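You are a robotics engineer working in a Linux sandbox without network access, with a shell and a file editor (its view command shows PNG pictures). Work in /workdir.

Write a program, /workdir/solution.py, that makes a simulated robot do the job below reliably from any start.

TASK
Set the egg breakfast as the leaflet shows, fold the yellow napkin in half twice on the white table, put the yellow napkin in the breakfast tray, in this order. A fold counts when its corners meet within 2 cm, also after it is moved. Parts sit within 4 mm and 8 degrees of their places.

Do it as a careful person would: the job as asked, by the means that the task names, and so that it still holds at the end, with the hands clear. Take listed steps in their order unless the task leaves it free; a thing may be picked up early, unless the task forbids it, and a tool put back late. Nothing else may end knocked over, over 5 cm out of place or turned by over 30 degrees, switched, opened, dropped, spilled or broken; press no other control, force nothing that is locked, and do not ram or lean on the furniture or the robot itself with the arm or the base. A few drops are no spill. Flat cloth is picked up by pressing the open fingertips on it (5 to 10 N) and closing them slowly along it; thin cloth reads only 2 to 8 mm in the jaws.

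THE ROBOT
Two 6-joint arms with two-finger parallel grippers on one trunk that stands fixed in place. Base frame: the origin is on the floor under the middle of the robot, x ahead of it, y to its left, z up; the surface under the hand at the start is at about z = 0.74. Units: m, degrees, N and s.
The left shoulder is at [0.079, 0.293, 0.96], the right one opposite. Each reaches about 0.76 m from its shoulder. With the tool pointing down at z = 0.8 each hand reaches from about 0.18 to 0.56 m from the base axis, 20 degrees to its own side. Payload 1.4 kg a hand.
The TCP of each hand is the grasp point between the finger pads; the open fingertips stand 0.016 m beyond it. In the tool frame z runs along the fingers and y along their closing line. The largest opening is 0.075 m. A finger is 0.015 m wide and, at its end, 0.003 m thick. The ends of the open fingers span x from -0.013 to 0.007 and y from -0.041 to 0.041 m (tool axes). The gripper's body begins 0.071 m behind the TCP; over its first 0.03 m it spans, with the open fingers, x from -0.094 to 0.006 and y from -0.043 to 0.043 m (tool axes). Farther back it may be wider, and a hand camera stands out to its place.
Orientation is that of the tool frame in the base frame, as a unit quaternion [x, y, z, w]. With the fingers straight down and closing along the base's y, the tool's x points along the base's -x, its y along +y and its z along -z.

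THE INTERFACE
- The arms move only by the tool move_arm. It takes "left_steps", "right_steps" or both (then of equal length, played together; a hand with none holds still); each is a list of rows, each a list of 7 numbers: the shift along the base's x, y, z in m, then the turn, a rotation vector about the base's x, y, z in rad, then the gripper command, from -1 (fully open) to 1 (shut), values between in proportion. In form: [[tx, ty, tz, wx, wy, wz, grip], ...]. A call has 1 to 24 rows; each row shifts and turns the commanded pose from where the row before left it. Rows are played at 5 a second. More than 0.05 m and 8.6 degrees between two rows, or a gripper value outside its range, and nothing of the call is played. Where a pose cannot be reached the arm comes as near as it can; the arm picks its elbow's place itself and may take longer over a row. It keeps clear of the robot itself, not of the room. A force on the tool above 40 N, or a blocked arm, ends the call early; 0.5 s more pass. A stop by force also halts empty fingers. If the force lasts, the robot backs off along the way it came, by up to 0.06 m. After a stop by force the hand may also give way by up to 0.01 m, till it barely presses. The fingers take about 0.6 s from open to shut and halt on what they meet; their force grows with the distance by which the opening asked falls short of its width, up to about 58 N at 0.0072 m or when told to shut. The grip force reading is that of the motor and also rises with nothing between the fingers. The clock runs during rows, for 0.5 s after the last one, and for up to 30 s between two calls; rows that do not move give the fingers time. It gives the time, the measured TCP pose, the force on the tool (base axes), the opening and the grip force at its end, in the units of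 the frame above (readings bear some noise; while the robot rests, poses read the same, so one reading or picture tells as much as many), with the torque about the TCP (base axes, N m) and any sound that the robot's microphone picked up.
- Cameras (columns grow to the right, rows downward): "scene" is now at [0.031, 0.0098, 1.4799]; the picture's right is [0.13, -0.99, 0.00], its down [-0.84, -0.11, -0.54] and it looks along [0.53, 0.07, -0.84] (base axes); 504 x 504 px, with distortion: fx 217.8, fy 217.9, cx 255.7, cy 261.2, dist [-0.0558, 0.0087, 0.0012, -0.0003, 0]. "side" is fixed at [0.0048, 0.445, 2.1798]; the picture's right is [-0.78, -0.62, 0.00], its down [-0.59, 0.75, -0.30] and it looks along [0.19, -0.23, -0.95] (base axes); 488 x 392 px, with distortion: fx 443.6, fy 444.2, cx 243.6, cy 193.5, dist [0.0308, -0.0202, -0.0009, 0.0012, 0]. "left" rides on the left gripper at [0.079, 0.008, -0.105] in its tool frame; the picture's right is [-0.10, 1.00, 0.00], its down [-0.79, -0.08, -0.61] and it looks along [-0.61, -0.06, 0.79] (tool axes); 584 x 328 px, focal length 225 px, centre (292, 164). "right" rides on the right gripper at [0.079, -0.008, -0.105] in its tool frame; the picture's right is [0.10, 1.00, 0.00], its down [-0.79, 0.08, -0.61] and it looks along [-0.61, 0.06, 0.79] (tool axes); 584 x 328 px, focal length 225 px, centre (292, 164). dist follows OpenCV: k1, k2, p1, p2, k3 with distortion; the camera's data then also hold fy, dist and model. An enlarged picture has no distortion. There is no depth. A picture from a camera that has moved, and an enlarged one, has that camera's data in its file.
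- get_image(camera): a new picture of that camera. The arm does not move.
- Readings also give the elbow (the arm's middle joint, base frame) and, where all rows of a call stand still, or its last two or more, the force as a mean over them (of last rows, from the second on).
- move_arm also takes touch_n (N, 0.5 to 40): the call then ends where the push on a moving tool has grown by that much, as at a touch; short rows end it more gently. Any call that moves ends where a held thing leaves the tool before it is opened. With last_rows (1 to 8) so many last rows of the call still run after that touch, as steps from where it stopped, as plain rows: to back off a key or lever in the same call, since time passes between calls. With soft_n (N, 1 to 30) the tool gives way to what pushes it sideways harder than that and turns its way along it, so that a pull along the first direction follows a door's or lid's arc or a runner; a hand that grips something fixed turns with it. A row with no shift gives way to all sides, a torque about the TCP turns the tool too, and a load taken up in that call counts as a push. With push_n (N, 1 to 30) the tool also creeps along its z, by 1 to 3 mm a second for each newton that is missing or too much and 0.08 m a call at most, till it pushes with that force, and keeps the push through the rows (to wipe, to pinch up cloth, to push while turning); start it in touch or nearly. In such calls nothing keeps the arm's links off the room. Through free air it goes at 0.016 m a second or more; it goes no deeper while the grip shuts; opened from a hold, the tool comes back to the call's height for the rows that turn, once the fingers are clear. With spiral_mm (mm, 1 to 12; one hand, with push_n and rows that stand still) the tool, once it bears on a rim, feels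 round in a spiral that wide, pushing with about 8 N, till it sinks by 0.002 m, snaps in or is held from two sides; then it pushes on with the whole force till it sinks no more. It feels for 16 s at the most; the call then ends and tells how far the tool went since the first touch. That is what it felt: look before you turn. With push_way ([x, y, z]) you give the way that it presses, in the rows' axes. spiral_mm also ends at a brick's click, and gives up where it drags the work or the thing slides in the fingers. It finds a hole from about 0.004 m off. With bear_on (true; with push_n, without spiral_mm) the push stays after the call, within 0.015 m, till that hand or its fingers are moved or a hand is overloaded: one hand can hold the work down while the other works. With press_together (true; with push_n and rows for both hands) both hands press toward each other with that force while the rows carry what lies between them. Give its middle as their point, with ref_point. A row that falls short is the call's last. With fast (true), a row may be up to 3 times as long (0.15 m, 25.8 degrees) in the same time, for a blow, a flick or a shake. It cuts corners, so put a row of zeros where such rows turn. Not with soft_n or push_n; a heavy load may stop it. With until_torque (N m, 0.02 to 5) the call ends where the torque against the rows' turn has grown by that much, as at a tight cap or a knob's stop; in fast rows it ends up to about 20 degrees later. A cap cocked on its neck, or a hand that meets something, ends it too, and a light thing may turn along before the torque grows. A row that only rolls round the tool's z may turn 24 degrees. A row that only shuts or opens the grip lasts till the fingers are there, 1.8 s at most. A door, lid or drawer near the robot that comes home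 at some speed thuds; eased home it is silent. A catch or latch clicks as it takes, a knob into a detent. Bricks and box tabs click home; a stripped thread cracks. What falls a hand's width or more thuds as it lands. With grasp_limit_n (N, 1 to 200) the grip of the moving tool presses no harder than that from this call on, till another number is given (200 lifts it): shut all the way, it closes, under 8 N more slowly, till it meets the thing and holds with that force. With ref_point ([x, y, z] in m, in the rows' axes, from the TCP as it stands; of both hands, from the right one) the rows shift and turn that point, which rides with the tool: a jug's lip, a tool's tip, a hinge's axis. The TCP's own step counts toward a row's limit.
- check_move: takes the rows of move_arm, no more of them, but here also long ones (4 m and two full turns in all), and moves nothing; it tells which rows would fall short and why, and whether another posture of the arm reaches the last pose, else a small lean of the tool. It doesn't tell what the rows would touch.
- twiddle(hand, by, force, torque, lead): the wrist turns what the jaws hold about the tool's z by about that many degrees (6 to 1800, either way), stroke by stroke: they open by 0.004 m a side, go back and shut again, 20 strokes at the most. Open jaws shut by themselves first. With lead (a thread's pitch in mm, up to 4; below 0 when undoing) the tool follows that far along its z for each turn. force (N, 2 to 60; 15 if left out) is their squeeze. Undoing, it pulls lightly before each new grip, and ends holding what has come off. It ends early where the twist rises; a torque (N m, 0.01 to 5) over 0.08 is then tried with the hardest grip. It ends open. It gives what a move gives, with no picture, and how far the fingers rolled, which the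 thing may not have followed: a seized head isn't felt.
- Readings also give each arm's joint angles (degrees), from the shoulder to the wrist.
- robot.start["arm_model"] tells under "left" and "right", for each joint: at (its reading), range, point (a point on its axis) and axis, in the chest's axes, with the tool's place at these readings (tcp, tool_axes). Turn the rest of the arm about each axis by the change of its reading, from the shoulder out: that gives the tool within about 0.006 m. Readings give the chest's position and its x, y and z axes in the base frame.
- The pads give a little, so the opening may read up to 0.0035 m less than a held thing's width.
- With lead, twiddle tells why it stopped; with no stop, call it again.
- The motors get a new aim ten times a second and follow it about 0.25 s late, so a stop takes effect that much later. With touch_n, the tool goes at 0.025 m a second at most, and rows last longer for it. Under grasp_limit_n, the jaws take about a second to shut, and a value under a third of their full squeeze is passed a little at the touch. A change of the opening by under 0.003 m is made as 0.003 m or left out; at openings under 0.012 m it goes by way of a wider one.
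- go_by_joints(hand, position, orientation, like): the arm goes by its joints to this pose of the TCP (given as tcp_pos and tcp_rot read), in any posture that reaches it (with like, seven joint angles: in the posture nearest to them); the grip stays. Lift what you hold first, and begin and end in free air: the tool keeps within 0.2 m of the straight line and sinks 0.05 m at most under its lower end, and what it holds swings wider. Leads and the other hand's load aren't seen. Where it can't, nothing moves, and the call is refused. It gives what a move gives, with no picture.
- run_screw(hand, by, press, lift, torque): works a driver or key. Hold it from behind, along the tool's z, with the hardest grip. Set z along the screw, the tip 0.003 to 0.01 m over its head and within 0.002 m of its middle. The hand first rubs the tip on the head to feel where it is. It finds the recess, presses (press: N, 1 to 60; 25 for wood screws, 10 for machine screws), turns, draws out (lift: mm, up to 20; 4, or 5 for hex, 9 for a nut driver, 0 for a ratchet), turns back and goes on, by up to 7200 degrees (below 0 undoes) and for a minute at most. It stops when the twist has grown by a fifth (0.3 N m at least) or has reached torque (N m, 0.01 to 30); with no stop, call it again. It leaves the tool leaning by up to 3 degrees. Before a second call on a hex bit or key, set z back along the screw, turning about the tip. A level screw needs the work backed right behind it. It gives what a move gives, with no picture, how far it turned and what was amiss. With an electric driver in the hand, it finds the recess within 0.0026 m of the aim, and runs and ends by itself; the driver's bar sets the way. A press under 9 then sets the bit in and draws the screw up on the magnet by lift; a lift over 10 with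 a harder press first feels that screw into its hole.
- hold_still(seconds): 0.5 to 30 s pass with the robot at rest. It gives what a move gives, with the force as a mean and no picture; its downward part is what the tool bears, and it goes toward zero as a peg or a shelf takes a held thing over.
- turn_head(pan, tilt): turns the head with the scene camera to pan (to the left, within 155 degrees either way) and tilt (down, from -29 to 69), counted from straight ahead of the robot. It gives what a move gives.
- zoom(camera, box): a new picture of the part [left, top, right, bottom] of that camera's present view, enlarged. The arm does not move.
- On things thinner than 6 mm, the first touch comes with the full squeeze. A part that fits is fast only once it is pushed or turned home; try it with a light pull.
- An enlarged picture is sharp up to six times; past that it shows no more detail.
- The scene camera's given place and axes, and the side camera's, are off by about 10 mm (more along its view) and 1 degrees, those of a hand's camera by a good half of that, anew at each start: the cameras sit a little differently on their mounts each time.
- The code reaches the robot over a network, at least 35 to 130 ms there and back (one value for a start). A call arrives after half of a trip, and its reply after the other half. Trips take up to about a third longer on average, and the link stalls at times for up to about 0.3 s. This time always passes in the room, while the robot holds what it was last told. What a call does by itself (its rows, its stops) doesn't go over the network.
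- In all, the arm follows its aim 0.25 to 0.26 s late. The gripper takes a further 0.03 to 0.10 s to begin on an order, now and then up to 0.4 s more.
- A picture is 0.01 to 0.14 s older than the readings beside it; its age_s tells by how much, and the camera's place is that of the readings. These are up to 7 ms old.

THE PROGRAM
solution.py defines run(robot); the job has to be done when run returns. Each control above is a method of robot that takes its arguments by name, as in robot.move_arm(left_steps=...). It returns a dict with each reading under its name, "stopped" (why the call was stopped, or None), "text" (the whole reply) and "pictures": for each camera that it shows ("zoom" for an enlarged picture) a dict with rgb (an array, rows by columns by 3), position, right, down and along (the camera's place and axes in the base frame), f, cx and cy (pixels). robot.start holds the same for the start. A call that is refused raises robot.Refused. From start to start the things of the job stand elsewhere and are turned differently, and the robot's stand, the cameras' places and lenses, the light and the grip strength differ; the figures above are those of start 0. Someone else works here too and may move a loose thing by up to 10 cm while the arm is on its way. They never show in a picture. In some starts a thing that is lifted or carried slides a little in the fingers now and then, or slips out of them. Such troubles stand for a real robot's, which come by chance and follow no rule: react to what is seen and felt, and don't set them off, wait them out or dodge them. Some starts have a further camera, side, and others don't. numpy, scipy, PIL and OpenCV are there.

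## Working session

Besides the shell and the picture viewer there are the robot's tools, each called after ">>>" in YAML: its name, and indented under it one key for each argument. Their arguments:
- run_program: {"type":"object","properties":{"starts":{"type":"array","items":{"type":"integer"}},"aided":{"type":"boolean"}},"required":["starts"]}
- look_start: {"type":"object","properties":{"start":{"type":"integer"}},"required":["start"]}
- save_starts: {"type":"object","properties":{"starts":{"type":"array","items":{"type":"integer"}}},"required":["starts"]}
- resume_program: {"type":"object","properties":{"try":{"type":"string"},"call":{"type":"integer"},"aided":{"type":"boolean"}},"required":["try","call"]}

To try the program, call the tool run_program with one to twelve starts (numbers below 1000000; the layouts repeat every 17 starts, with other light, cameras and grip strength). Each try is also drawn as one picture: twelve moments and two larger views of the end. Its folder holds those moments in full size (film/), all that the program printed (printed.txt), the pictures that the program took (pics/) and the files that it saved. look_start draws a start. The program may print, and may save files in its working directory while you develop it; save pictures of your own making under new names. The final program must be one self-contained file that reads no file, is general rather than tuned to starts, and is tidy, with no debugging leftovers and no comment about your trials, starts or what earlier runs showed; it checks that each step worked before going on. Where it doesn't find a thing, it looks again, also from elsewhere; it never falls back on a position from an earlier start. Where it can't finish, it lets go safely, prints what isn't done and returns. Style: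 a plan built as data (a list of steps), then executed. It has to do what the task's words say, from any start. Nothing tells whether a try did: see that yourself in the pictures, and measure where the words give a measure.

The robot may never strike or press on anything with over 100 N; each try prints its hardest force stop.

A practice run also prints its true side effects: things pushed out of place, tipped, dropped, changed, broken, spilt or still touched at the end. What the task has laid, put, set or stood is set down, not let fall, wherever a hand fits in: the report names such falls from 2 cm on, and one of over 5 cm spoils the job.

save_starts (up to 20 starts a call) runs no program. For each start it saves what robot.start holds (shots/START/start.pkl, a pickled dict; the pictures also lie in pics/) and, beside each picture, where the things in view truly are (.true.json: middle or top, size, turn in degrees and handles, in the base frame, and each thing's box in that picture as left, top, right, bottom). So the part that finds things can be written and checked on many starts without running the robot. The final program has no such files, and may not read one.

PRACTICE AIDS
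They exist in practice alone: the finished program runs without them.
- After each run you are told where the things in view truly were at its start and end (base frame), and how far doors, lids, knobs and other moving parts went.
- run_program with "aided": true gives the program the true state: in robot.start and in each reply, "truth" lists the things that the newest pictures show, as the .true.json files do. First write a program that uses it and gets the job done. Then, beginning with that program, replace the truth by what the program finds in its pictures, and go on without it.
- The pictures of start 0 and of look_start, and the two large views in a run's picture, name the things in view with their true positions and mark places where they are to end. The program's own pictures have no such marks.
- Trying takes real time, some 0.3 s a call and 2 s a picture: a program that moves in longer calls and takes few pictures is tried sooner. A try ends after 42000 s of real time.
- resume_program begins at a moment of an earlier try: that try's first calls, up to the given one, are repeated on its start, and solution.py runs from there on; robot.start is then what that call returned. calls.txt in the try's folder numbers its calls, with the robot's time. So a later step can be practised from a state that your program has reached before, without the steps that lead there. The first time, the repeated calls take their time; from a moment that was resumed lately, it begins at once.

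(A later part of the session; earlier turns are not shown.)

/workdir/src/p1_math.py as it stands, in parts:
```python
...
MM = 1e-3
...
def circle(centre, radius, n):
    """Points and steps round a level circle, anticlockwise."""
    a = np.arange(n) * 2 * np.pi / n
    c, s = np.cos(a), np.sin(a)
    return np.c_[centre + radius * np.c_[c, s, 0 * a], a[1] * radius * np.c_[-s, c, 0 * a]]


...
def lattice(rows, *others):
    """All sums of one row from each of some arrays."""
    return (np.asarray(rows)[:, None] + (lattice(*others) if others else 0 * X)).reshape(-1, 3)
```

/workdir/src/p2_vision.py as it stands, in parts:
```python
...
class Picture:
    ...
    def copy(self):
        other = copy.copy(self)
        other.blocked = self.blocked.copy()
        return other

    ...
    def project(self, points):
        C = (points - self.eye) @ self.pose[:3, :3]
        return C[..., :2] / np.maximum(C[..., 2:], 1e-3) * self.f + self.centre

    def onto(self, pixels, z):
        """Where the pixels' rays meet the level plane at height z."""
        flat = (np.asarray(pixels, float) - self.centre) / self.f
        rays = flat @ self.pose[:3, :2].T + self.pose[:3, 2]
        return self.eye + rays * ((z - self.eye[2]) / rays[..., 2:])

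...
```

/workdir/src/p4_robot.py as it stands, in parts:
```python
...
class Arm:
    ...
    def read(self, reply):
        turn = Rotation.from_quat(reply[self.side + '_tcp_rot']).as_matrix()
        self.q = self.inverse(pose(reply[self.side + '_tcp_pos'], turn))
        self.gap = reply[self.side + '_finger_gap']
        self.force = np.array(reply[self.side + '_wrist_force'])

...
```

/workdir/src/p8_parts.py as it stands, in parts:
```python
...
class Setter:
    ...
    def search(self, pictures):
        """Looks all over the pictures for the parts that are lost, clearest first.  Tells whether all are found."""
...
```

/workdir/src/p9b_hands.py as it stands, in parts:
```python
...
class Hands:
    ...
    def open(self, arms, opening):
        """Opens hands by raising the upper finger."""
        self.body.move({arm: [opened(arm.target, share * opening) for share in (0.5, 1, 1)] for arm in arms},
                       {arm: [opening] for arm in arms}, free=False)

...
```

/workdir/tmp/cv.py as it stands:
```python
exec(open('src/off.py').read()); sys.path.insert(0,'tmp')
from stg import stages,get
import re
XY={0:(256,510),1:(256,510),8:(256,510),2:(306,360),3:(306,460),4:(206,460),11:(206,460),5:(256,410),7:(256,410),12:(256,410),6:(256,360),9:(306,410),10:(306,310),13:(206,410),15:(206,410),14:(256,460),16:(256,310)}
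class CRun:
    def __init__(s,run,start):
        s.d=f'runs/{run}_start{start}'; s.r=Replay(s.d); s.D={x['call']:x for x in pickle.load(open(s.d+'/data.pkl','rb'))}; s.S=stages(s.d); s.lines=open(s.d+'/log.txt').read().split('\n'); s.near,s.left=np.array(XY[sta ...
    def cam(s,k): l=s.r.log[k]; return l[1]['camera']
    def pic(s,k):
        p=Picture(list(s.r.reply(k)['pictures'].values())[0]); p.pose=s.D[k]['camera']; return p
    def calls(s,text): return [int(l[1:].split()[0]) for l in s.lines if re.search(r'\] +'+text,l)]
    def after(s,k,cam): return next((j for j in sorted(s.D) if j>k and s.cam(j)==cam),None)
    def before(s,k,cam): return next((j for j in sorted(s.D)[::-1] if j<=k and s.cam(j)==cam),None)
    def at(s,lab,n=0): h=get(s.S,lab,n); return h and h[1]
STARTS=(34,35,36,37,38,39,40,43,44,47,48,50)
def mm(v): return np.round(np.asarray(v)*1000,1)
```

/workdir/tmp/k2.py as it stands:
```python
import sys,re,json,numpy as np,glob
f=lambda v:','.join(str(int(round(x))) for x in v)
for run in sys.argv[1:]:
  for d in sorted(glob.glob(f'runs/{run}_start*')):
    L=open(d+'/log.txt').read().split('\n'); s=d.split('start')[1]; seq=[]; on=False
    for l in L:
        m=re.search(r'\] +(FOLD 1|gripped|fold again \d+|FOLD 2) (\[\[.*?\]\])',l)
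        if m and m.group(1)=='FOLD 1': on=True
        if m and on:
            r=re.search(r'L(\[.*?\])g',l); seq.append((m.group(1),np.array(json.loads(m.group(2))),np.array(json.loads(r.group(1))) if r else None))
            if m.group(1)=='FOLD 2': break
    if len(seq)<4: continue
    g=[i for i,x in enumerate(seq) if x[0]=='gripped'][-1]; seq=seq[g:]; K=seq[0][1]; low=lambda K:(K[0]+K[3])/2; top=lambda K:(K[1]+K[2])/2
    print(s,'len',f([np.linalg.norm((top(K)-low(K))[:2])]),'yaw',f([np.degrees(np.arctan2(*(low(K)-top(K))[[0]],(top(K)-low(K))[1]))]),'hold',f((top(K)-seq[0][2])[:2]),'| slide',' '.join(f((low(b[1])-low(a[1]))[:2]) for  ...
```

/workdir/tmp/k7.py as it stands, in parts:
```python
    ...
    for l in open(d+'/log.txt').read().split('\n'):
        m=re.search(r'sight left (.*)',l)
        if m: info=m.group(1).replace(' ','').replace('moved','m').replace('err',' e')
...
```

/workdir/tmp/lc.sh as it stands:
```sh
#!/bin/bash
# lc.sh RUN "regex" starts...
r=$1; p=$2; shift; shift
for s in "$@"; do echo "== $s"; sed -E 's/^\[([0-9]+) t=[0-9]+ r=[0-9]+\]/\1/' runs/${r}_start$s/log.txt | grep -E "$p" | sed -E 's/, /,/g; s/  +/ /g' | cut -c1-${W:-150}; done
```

```bash
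cd /workdir && cat tmp/ov.py
```

```text
# python3 tmp/ov.py RUN half scale cols start:label[+L|+R|<L]:corner ...   crop round a true corner, with true corners drawn
exec(open('tmp/cv.py').read())
run,half,scale,cols=sys.argv[1],int(sys.argv[2]),float(sys.argv[3]),int(sys.argv[4]); ims=[]; R={}
for spec in sys.argv[5:]:
  ss,labs,i=spec.split(':')
  for s in ss.split(','):
   for lab in labs.split(','):
    r=R.setdefault(s,None) or CRun(run,int(s)); R[s]=r
    m=re.match(r'([^+<]+)(?:([+<])([LRS]))?$',lab); name,way,hand=m.groups(); hit=r.calls(re.escape(name)+r' \[\[') or r.calls(re.escape(name))
    im=np.zeros((int(2*half*scale),)*2+(3,),np.uint8)
    if hit:
        k=hit[0]
        if hand: k=(r.after if way=='+' else r.before)(k,dict(L='left',R='right',S='scene')[hand])
        if k in r.D:
            p=r.pic(k); K=r.D[k]['K']; px=p.project(K); c=px[[int(j) for j in i]].mean(0)
            M=np.array([[scale,0,(half-c[0])*scale],[0,scale,(half-c[1])*scale]]); im=cv2.warpAffine(p.rgb[...,::-1].copy(),M,im.shape[:2],flags=cv2.INTER_CUBIC)
            for j,q in enumerate(px):
                q=tuple(int(v) for v in M@np.r_[q,1]); cv2.circle(im,q,3,[(0,0,255),(255,0,0),(0,160,0),(255,0,255)][j],1); cv2.putText(im,str(j),(q[0]+4,q[1]-3),0,.4,[(0,0,255),(255,0,0),(0,160,0),(255,0,255)][j],1)
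    cv2.putText(im,f'{s} {lab}',(2,12),0,.45,(0,0,255),1); ims.append(im)
while len(ims)%cols: ims.append(0*ims[0])
cv2.imwrite('tmp/m.png',np.vstack([np.hstack(ims[i:i+cols]) for i in range(0,len(ims),cols)]))
```

```bash
cd /workdir && cat > tmp/ov2.py <<'E'
# python3 tmp/ov2.py RUN half_mm px cols "idx,idx" starts... : top views (rectified) of the L pictures taken by tidy; x up, y left
exec(open('tmp/cv.py').read())
run,half,size,cols=sys.argv[1],int(sys.argv[2]),int(sys.argv[3]),int(sys.argv[4]); idx=[int(i) for i in sys.argv[5].split(',')]; ims=[]
for s in sys.argv[6:]:
    r=CRun(run,int(s)); first_=r.calls(r'untidy \[\[')[0]; ks=sorted({r.before(k,'left') for k in r.calls('sight left') if k>=first_-4})
    for i in idx:
        im=np.zeros((size,size,3),np.uint8)
        if i<len(ks):
            k=ks[i]; p=r.pic(k); K=r.D[k]['K']; c=K.mean(0); c[2]=K[:,2].min()+.001; g=np.linspace(half,-half,size)*MM
            P=c+lattice(g[:,None]*X,g[:,None]*Y); px=p.project(P).reshape(size,size,2).astype(np.float32)-.5
            im=cv2.remap(p.rgb[...,::-1].copy(),px[...,0],px[...,1],cv2.INTER_CUBIC)
            for j,q in enumerate(p.onto(p.project(K),c[2])):
                q=tuple(int(size/2-v/MM*size/2/half) for v in (q-c)[[1,0]]); col=[(0,0,255),(255,0,0),(0,160,0),(255,0,255)][j]; cv2.circle(im,q,3,col,1); cv2.putText(im,str(j),(q[0]+4,q[1]-3),0,.4,col,1)
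        cv2.putText(im,f'{s} {i}',(2,12),0,.45,(0,0,255),1); ims.append(im)
while len(ims)%cols: ims.append(0*ims[0])
cv2.imwrite('tmp/m.png',np.vstack([np.hstack(ims[i:i+cols]) for i in range(0,len(ims),cols)]))
E
python3 tmp/ov2.py 033 55 250 6 0,1,2,3,4,5 204 205 206 208 210 214 && echo ok
```

```text
ok
```

View /workdir/tmp/m.png

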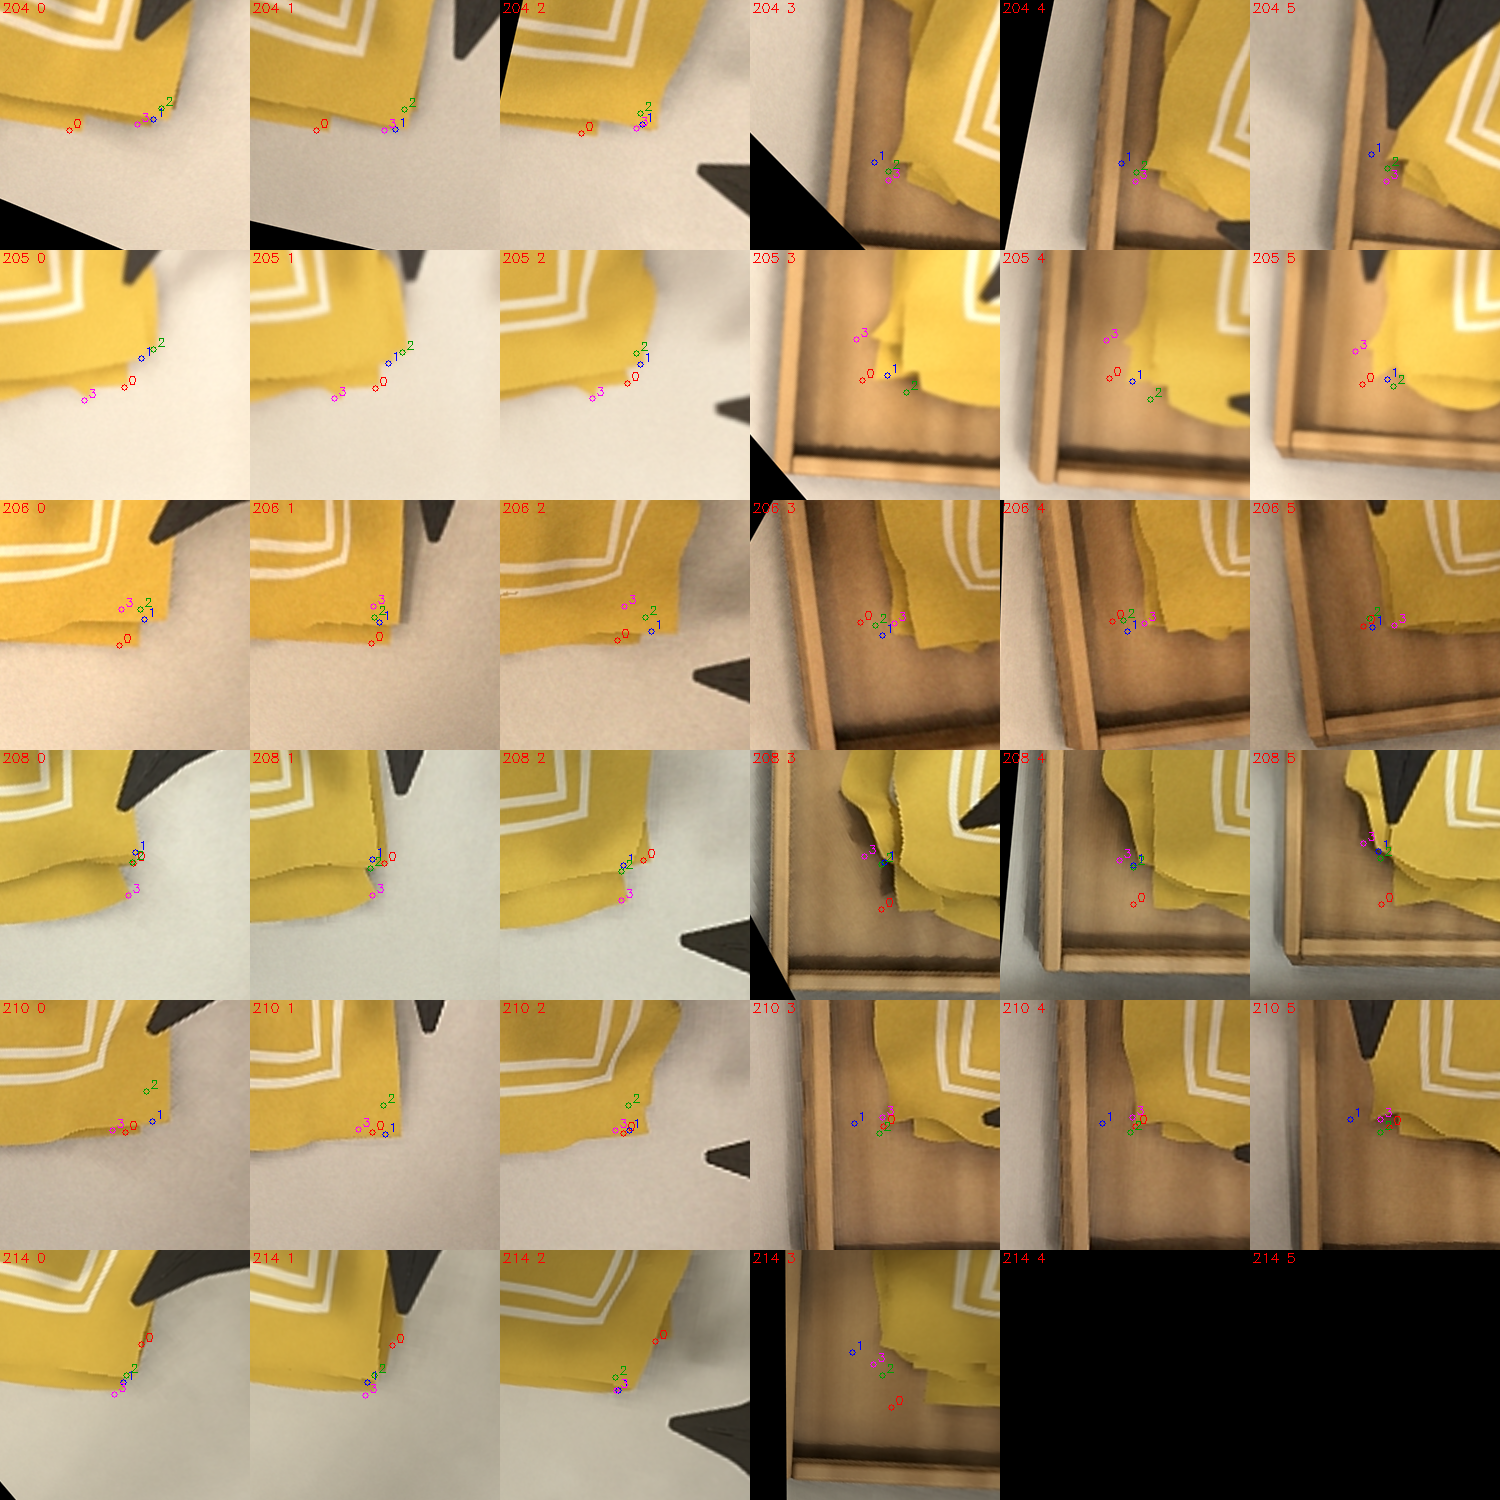

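```bash
cd /workdir && python3 tmp/ov.py 033 110 1.25 7 "204,205,206,208,209,214:both+R,hang 0+R,fold 2+R,fold 3+R,fold 4+R:3" && cp tmp/m.png tmp/a.png && python3 - <<'E'
import subprocess,cv2,numpy as np
def ov(*a): subprocess.run(['python3','tmp/ov.py','033',*map(str,a)]); return cv2.imread('tmp/m.png')
S='204,205,206,208,209,214'
A=ov(110,1.25,4,S+':hang 0+R,fold 2+R,fold 3+R,fold 4+R:3'); B=ov(55,2.5,3,S+':fold 0,release 0,FOLD 1:0')
cv2.imwrite('tmp/m.png',np.hstack([A,B]))
E
```

```text
(no output)
```

View /workdir/tmp/m.png

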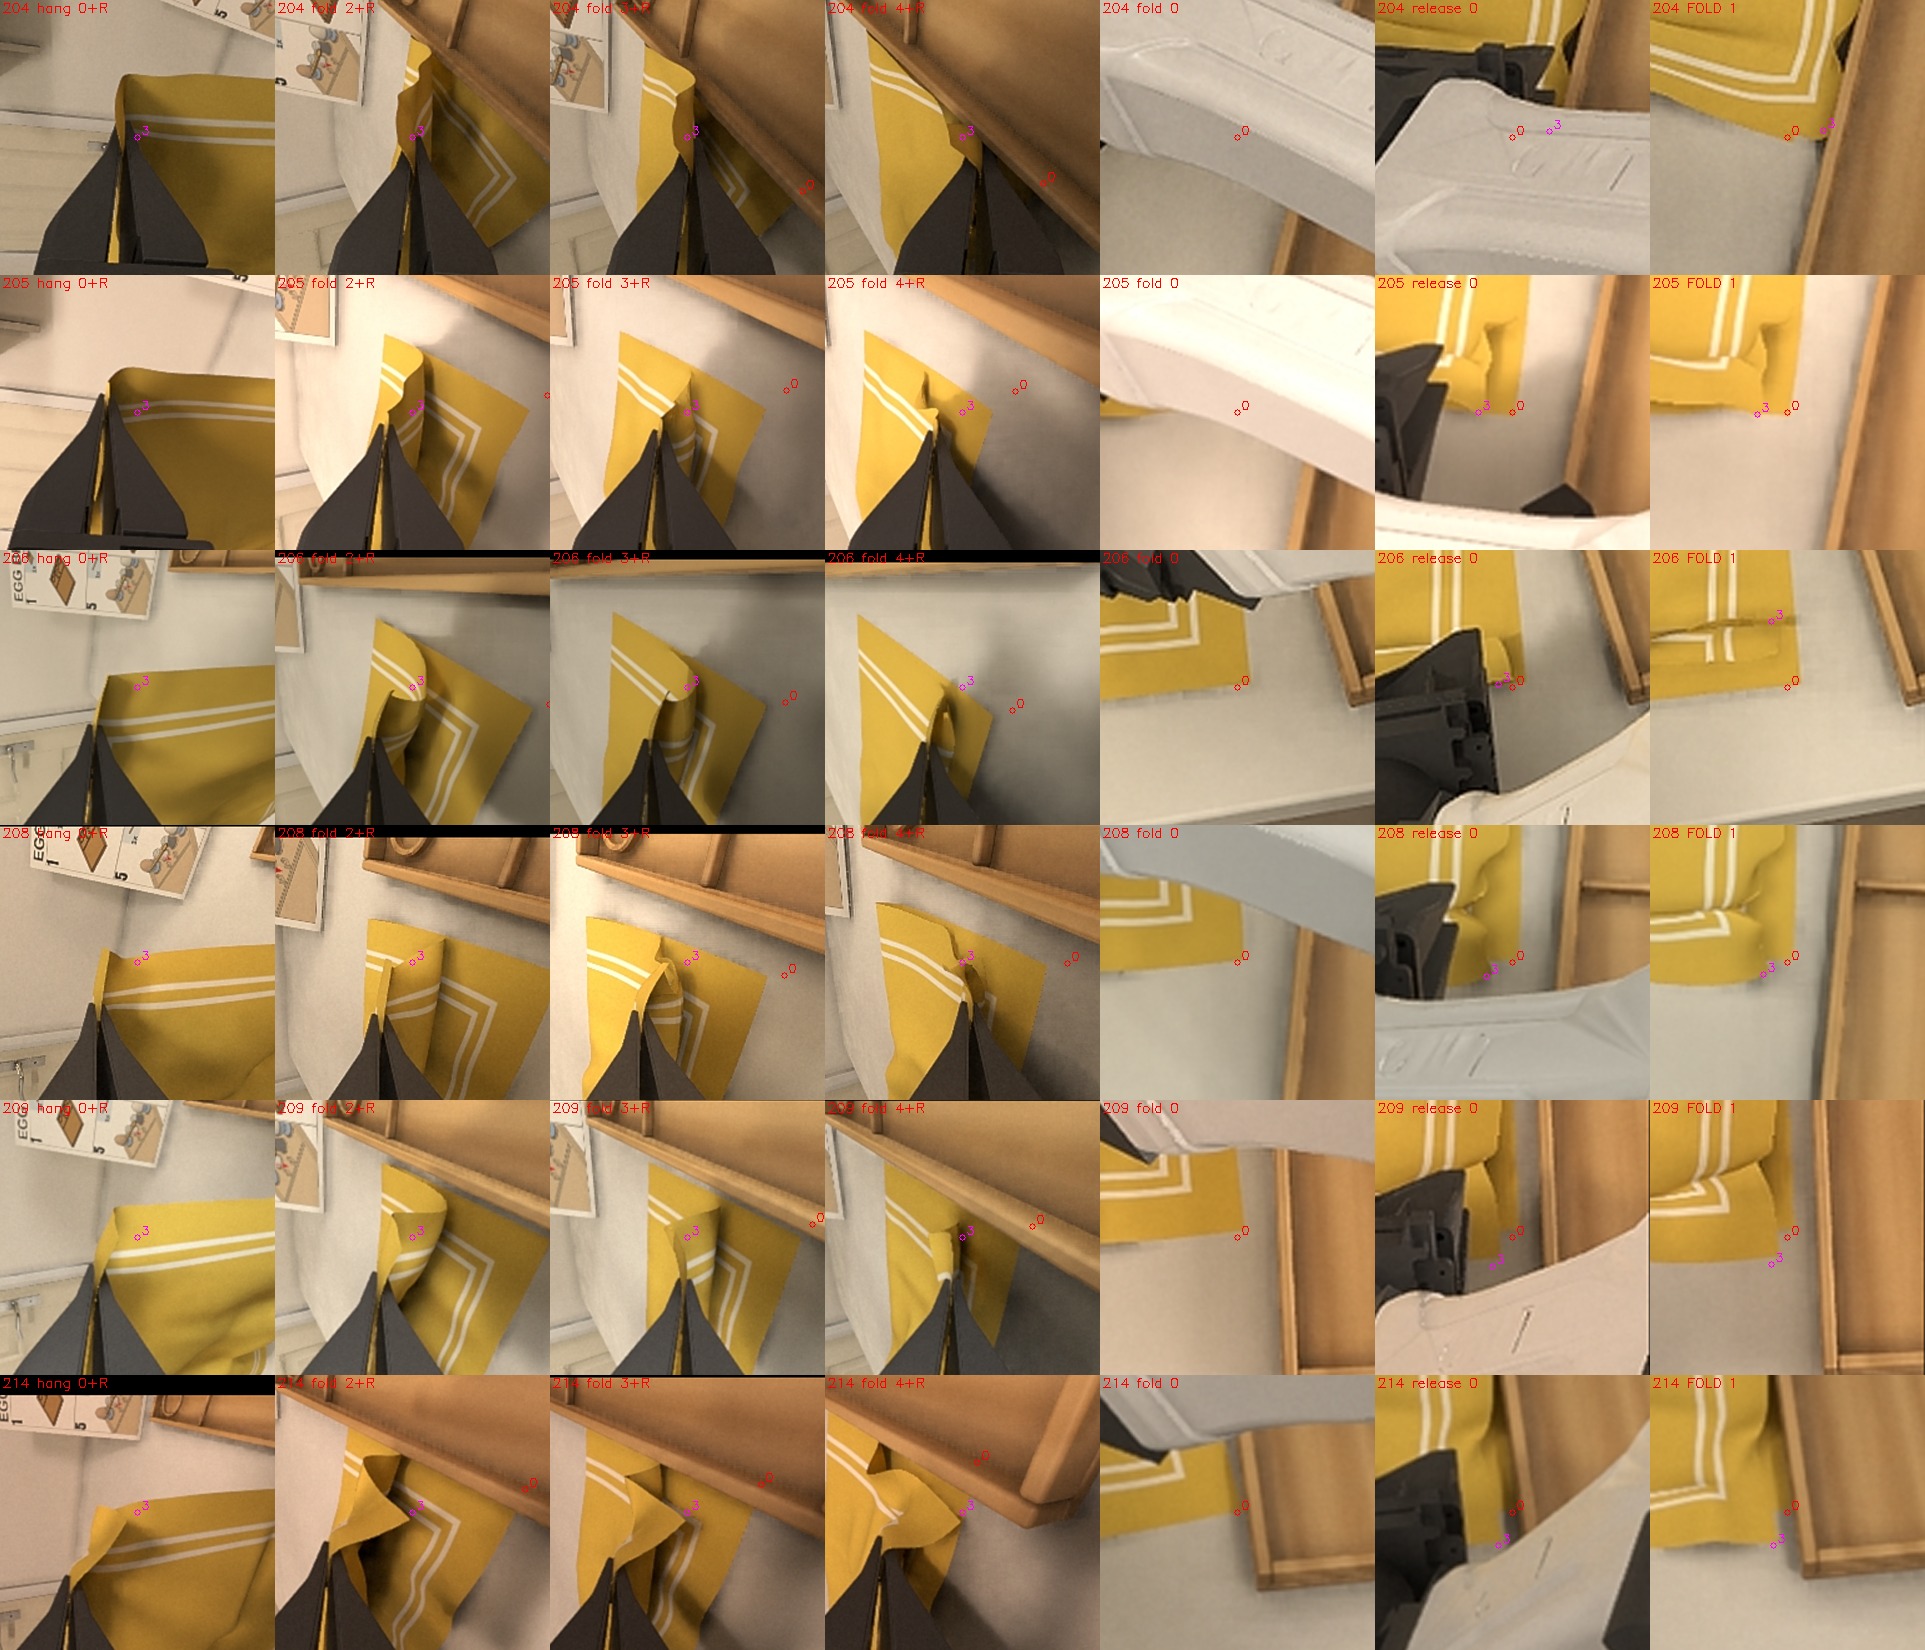

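```bash
cd /workdir && W=170 tmp/lc.sh 033 "both|hang 0|insets|fold [0-2]|hem err|FOLD 1" 204; python3 tmp/lab.py 033 0.9 4 "both,fold 0,fold 1,FOLD 1" 204 217 214 && echo ok
```

```text
== 204
116 both [[637,186,0],[499,485,14],[452,312,310],[324,185,16]] L[471,304,293]g1.5 R[331,224,26]g1.5
120 hang 0 [[384,148,51],[332,460,33],[298,473,373],[300,145,363]] L[320,476,359]g1.5 R[330,163,364]g1.5
123 insets [8,26] tail 33 skew -4
125 fold 0 [[423,135,0],[406,465,0],[515,490,238],[511,148,234]] L[531,487,221]g1.5 R[538,169,231]g1.5
126 hem err [0,-6] [7,-31]
128 fold 1 [[429,124,1],[425,436,0],[584,466,200],[581,122,195]] L[600,463,183]g1.5 R[607,146,192]g1.5
129 hem err [-1,-4] [-9,-49]
131 fold 2 [[405,121,1],[443,424,0],[449,437,82],[428,88,96]] 3-0:[23,-33,95] 2-1:[6,13,82] L[466,426,72]g1.5 R[450,108,83]g1.5
154 FOLD 1 [[406,118,0],[444,422,0],[449,428,8],[404,99,15]] 3-0:[-2,-19,15] 2-1:[5,6,8] 
ok
```

View /workdir/tmp/m.png

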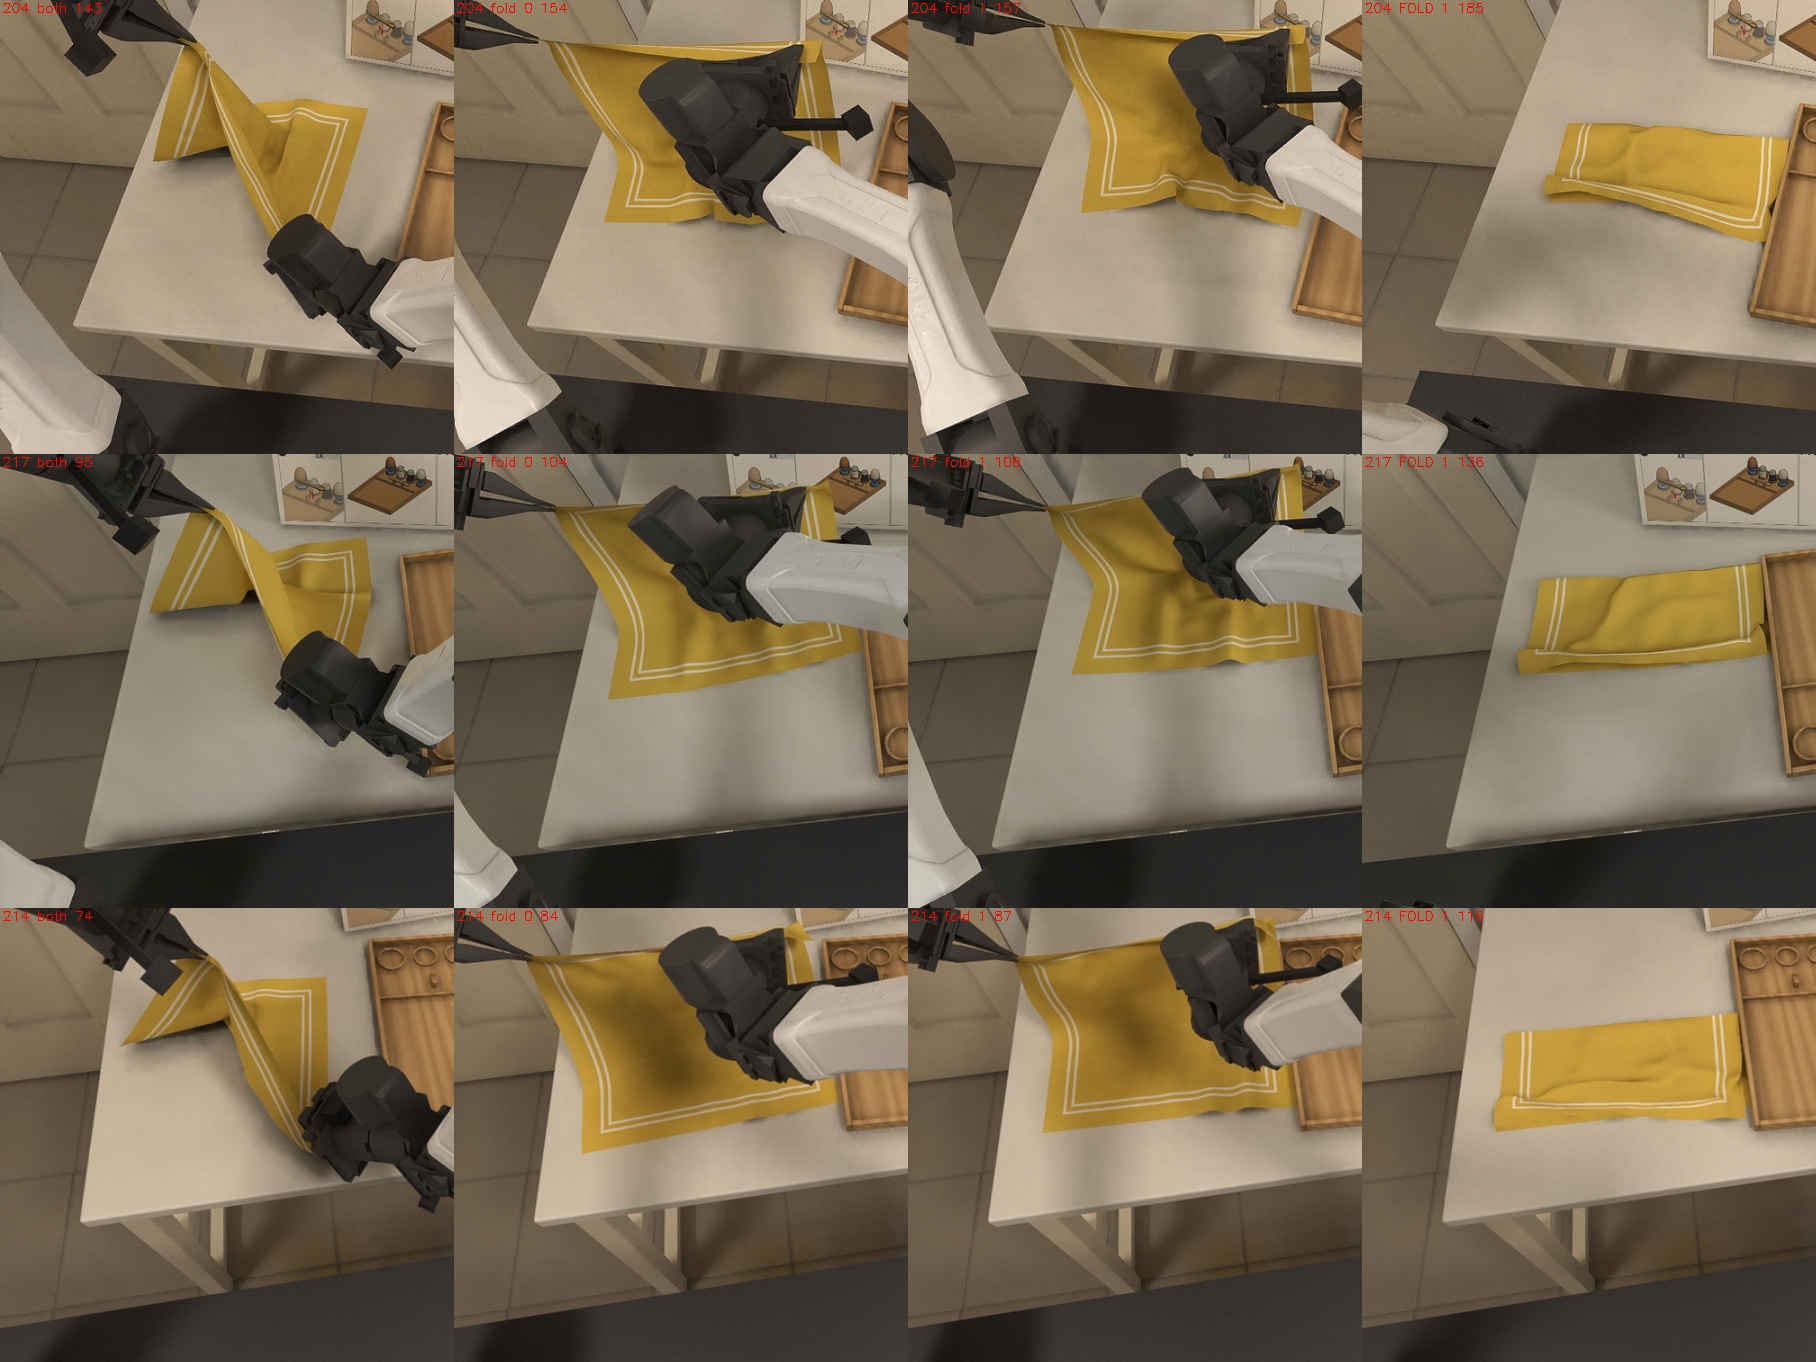

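```bash
cd /workdir && python3 tmp/k2.py 033 | cut -c1-200; python3 - <<'E'
import re,glob,json,numpy as np
f=lambda v:','.join(str(int(x)) for x in v)
for run in ('032','033'):
  for d in sorted(glob.glob(f'runs/{run}_start*')):
    seq=[];on=False
    for l in open(d+'/log.txt').read().split('\n'):
        m=re.search(r'\] +(FOLD 1|present \d+|gripped|fold again \d+|untidy|FOLD 2) (\[\[.*?\]\])',l)
        if m and m.group(1)=='FOLD 1': on=True
        if m and on:
            seq.append((m.group(1),np.array(json.loads(m.group(2)))))
            if m.group(1) in('untidy','FOLD 2'): break
    g=[i for i,x in enumerate(seq) if x[0]=='gripped'][-1]; n=[i for i,x in enumerate(seq) if x[0].startswith('fold')][-1]
    pick=[0,g-1,g,n-1,n]
    print(d[-3:],'K2-K1',' '.join(f(seq[i][1][2]-seq[i][1][1]) for i in pick),'  K3-K0',' '.join(f(seq[i][1][3]-seq[i][1][0]) for i in pick))
E
```

```text
204 len 324 yaw -9 hold -28,22 | slide 2,-4 0,0 0,0 0,-4 0,0 -6,-2 | top-L -35,-3,7 top-low 4,-9,19 2,-20,13 2,-14,2
205 len 345 yaw -1 hold -24,16 | slide 4,-7 0,0 0,0 -3,2 0,-1 0,3 | top-L -24,-10,9 top-low 14,-8,24 16,-18,3 14,-13,0
206 len 346 yaw 0 hold -30,14 | slide -4,-4 0,0 -5,0 0,0 -2,1 -12,7 | top-L -26,1,3 top-low 3,2,19 2,-3,15 -1,-4,18
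207 len 343 yaw 1 hold -29,10 | slide 5,-8 0,0 0,0 0,0 0,0 0,0 | top-L -30,-3,1 top-low 6,2,16 12,-6,4 12,-6,2
208 len 348 yaw 1 hold -26,16 | slide 2,-4 0,0 -1,0 2,-8 0,0 -8,-2 | top-L -29,-12,8 top-low 3,12,22 6,2,9 5,4,0
209 len 349 yaw -4 hold -30,17 | slide 10,-14 1,0 0,0 0,-3 0,0 -4,3 | top-L -32,-5,2 top-low -6,4,19 -5,0,10 -6,4,5
210 len 348 yaw 0 hold -22,16 | slide 0,-1 0,1 0,0 0,0 0,0 7,-1 | top-L -22,-4,7 top-low 9,2,22 6,-5,19 -8,-6,0
213 len 345 yaw -1 hold -31,14 | slide 0,-2 0,0 0,0 6,-11 0,0 -2,2 | top-L -34,-10,4 top-low -4,14,16 -4,6,7 -3,5,5
214 len 348 yaw -5 hold -28,16 | slide 0,-2 0,0 0,0 -2,0 0,0 -2,0 | top-L -33,-4,4 top-low -3,6,19 -5,4,5 -13,9,6
217 len 348 yaw -1 hold -32,17 | slide 8,-10 0,0 0,0 -2,-2 0,0 0,0 | top-L -34,-6,6 top-low 2,0,22 0,-2,15 1,-2,1
218 len 348 yaw 4 hold -36,14 | slide 0,0 0,0 0,0 -2,0 0,0 -2,1 | top-L -29,-15,2 top-low 10,-1,20 4,0,14 -5,2,2
220 len 349 yaw -4 hold -28,18 | slide 6,-9 0,0 0,0 0,-2 0,0 -4,8 | top-L -32,-4,4 top-low 2,2,22 0,-2,9 -3,-1,4
187 K2-K1 1,2,0 -3,2,5 -2,0,3 -5,1,-3 -4,-5,-5   K3-K0 9,1,1 9,2,1 8,4,1 9,2,4 9,2,1
188 K2-K1 9,-1,1 6,-2,5 5,-4,-1 3,5,-6 10,0,-3   K3-K0 12,1,2 8,6,2 8,6,3 11,1,6 11,1,1
189 K2-K1 8,-1,5 9,-2,10 7,-2,-2 7,4,-3 14,-3,0   K3-K0 20,0,1 20,0,1 21,1,1 22,-3,0 22,-3,0
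190 K2-K1 -90,27,2 -90,27,0 -84,26,21 22,-229,-25 22,-230,-27   K3-K0 -13,11,2 -12,11,2 -12,12,2 -13,11,3 -14,11,3
191 K2-K1 0,-5,0 -1,-6,4 -2,-6,-1 -2,3,-3 -2,0,0   K3-K0 13,-5,5 14,-6,5 15,-7,5 21,-4,2 20,-4,1
192 K2-K1 9,3,2 6,2,4 2,3,0 1,-1,-1 3,-5,-5   K3-K0 7,2,4 8,3,4 7,3,5 8,1,1 8,1,1
193 K2-K1 13,-4,1 15,-4,5 12,-5,-5 12,8,-6 11,4,0   K3-K0 -4,9,0 -3,6,1 -4,7,0 1,0,1 0,0,1
196 K2-K1 9,2,1 9,2,8 8,2,-1 7,1,-2 7,-1,-7   K3-K0 -3,-4,9 -4,-5,9 -3,-5,8 2,-7,13 0,-10,6
197 K2-K1 1,-7,1 1,-7,2 0,-6,-1 4,5,-3 3,-1,1   K3-K0 -5,10,4 -4,10,6 -5,10,6 1,3,3 1,3,1
200 K2-K1 10,2,-4 10,2,-5 14,4,-4 15,-2,3 18,-9,4   K3-K0 10,3,10 9,5,15 9,5,14 12,1,0 12,1,0
201 K2-K1 7,-1,9 8,0,4 5,-1,-1 3,4,-3 10,1,1   K3-K0 -16,-6,9 -16,-5,4 -17,-4,6 -14,-6,5 -12,-6,1
203 K2-K1 0,-6,1 -1,-6,5 -2,-6,1 -3,9,-6 -1,10,-4   K3-K0 3,3,6 3,4,5 3,5,5 9,1,0 10,0,1
204 K2-K1 5,6,8 7,5,10 6,7,3 2,-4,2 5,-4,-3   K3-K0 -2,-19,15 -1,-25,7 -2,-24,7 2,-28,10 2,-29,3
205 K2-K1 7,5,0 5,4,5 4,5,2 4,-2,2 5,-6,-3   K3-K0 -2,15,0 -4,15,0 -3,17,3 -7,18,1 -6,18,1
206 K2-K1 -4,-8,7 -6,-8,9 -9,-12,5 5,2,-4 5,1,-2   K3-K0 28,4,20 28,3,20 38,5,22 17,-1,2 16,-1,0
207 K2-K1 4,4,7 0,4,5 -4,3,3 -2,0,-2 -3,-1,-8   K3-K0 -4,3,0 -4,3,0 -4,3,0 -1,2,0 -2,2,0
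208 K2-K1 -5,-6,8 -5,-5,6 -5,-1,1 -6,3,-3 -5,2,2   K3-K0 -13,10,12 -13,9,12 -15,10,11 -18,6,9 -17,6,10
209 K2-K1 -11,-3,5 -12,-6,6 -13,-4,3 -13,-4,-10 -10,-1,-9   K3-K0 -14,8,0 -15,7,0 -14,7,1 -8,-1,0 -8,-1,0
210 K2-K1 6,-5,1 6,-5,4 4,-5,-2 7,3,-4 12,2,-1   K3-K0 3,3,1 3,4,1 2,4,1 1,6,1 1,6,1
213 K2-K1 1,-5,1 0,-6,3 -2,-5,2 -3,5,-5 3,1,-4   K3-K0 5,5,8 4,8,1 4,9,1 6,8,12 6,5,8
214 K2-K1 7,1,2 6,1,3 3,0,1 2,2,-2 4,-3,-4   K3-K0 -17,10,0 -18,11,0 -18,12,0 -22,11,0 -22,12,0
217 K2-K1 -2,-1,2 -6,1,3 -13,0,5 -13,-1,-1 -15,2,1   K3-K0 0,6,1 -1,7,3 -2,8,2 -3,4,2 -4,5,1
218 K2-K1 -2,-3,6 -4,-3,8 -7,-1,1 0,-6,-17 -2,-1,-16   K3-K0 1,6,1 -1,6,0 -1,7,0 -2,4,4 -1,4,0
220 K2-K1 -6,-7,3 -8,-3,3 -9,-2,2 -11,5,-3 -9,4,-4   K3-K0 1,6,1 -6,7,0 -8,10,0 -4,0,0 -4,0,0
```

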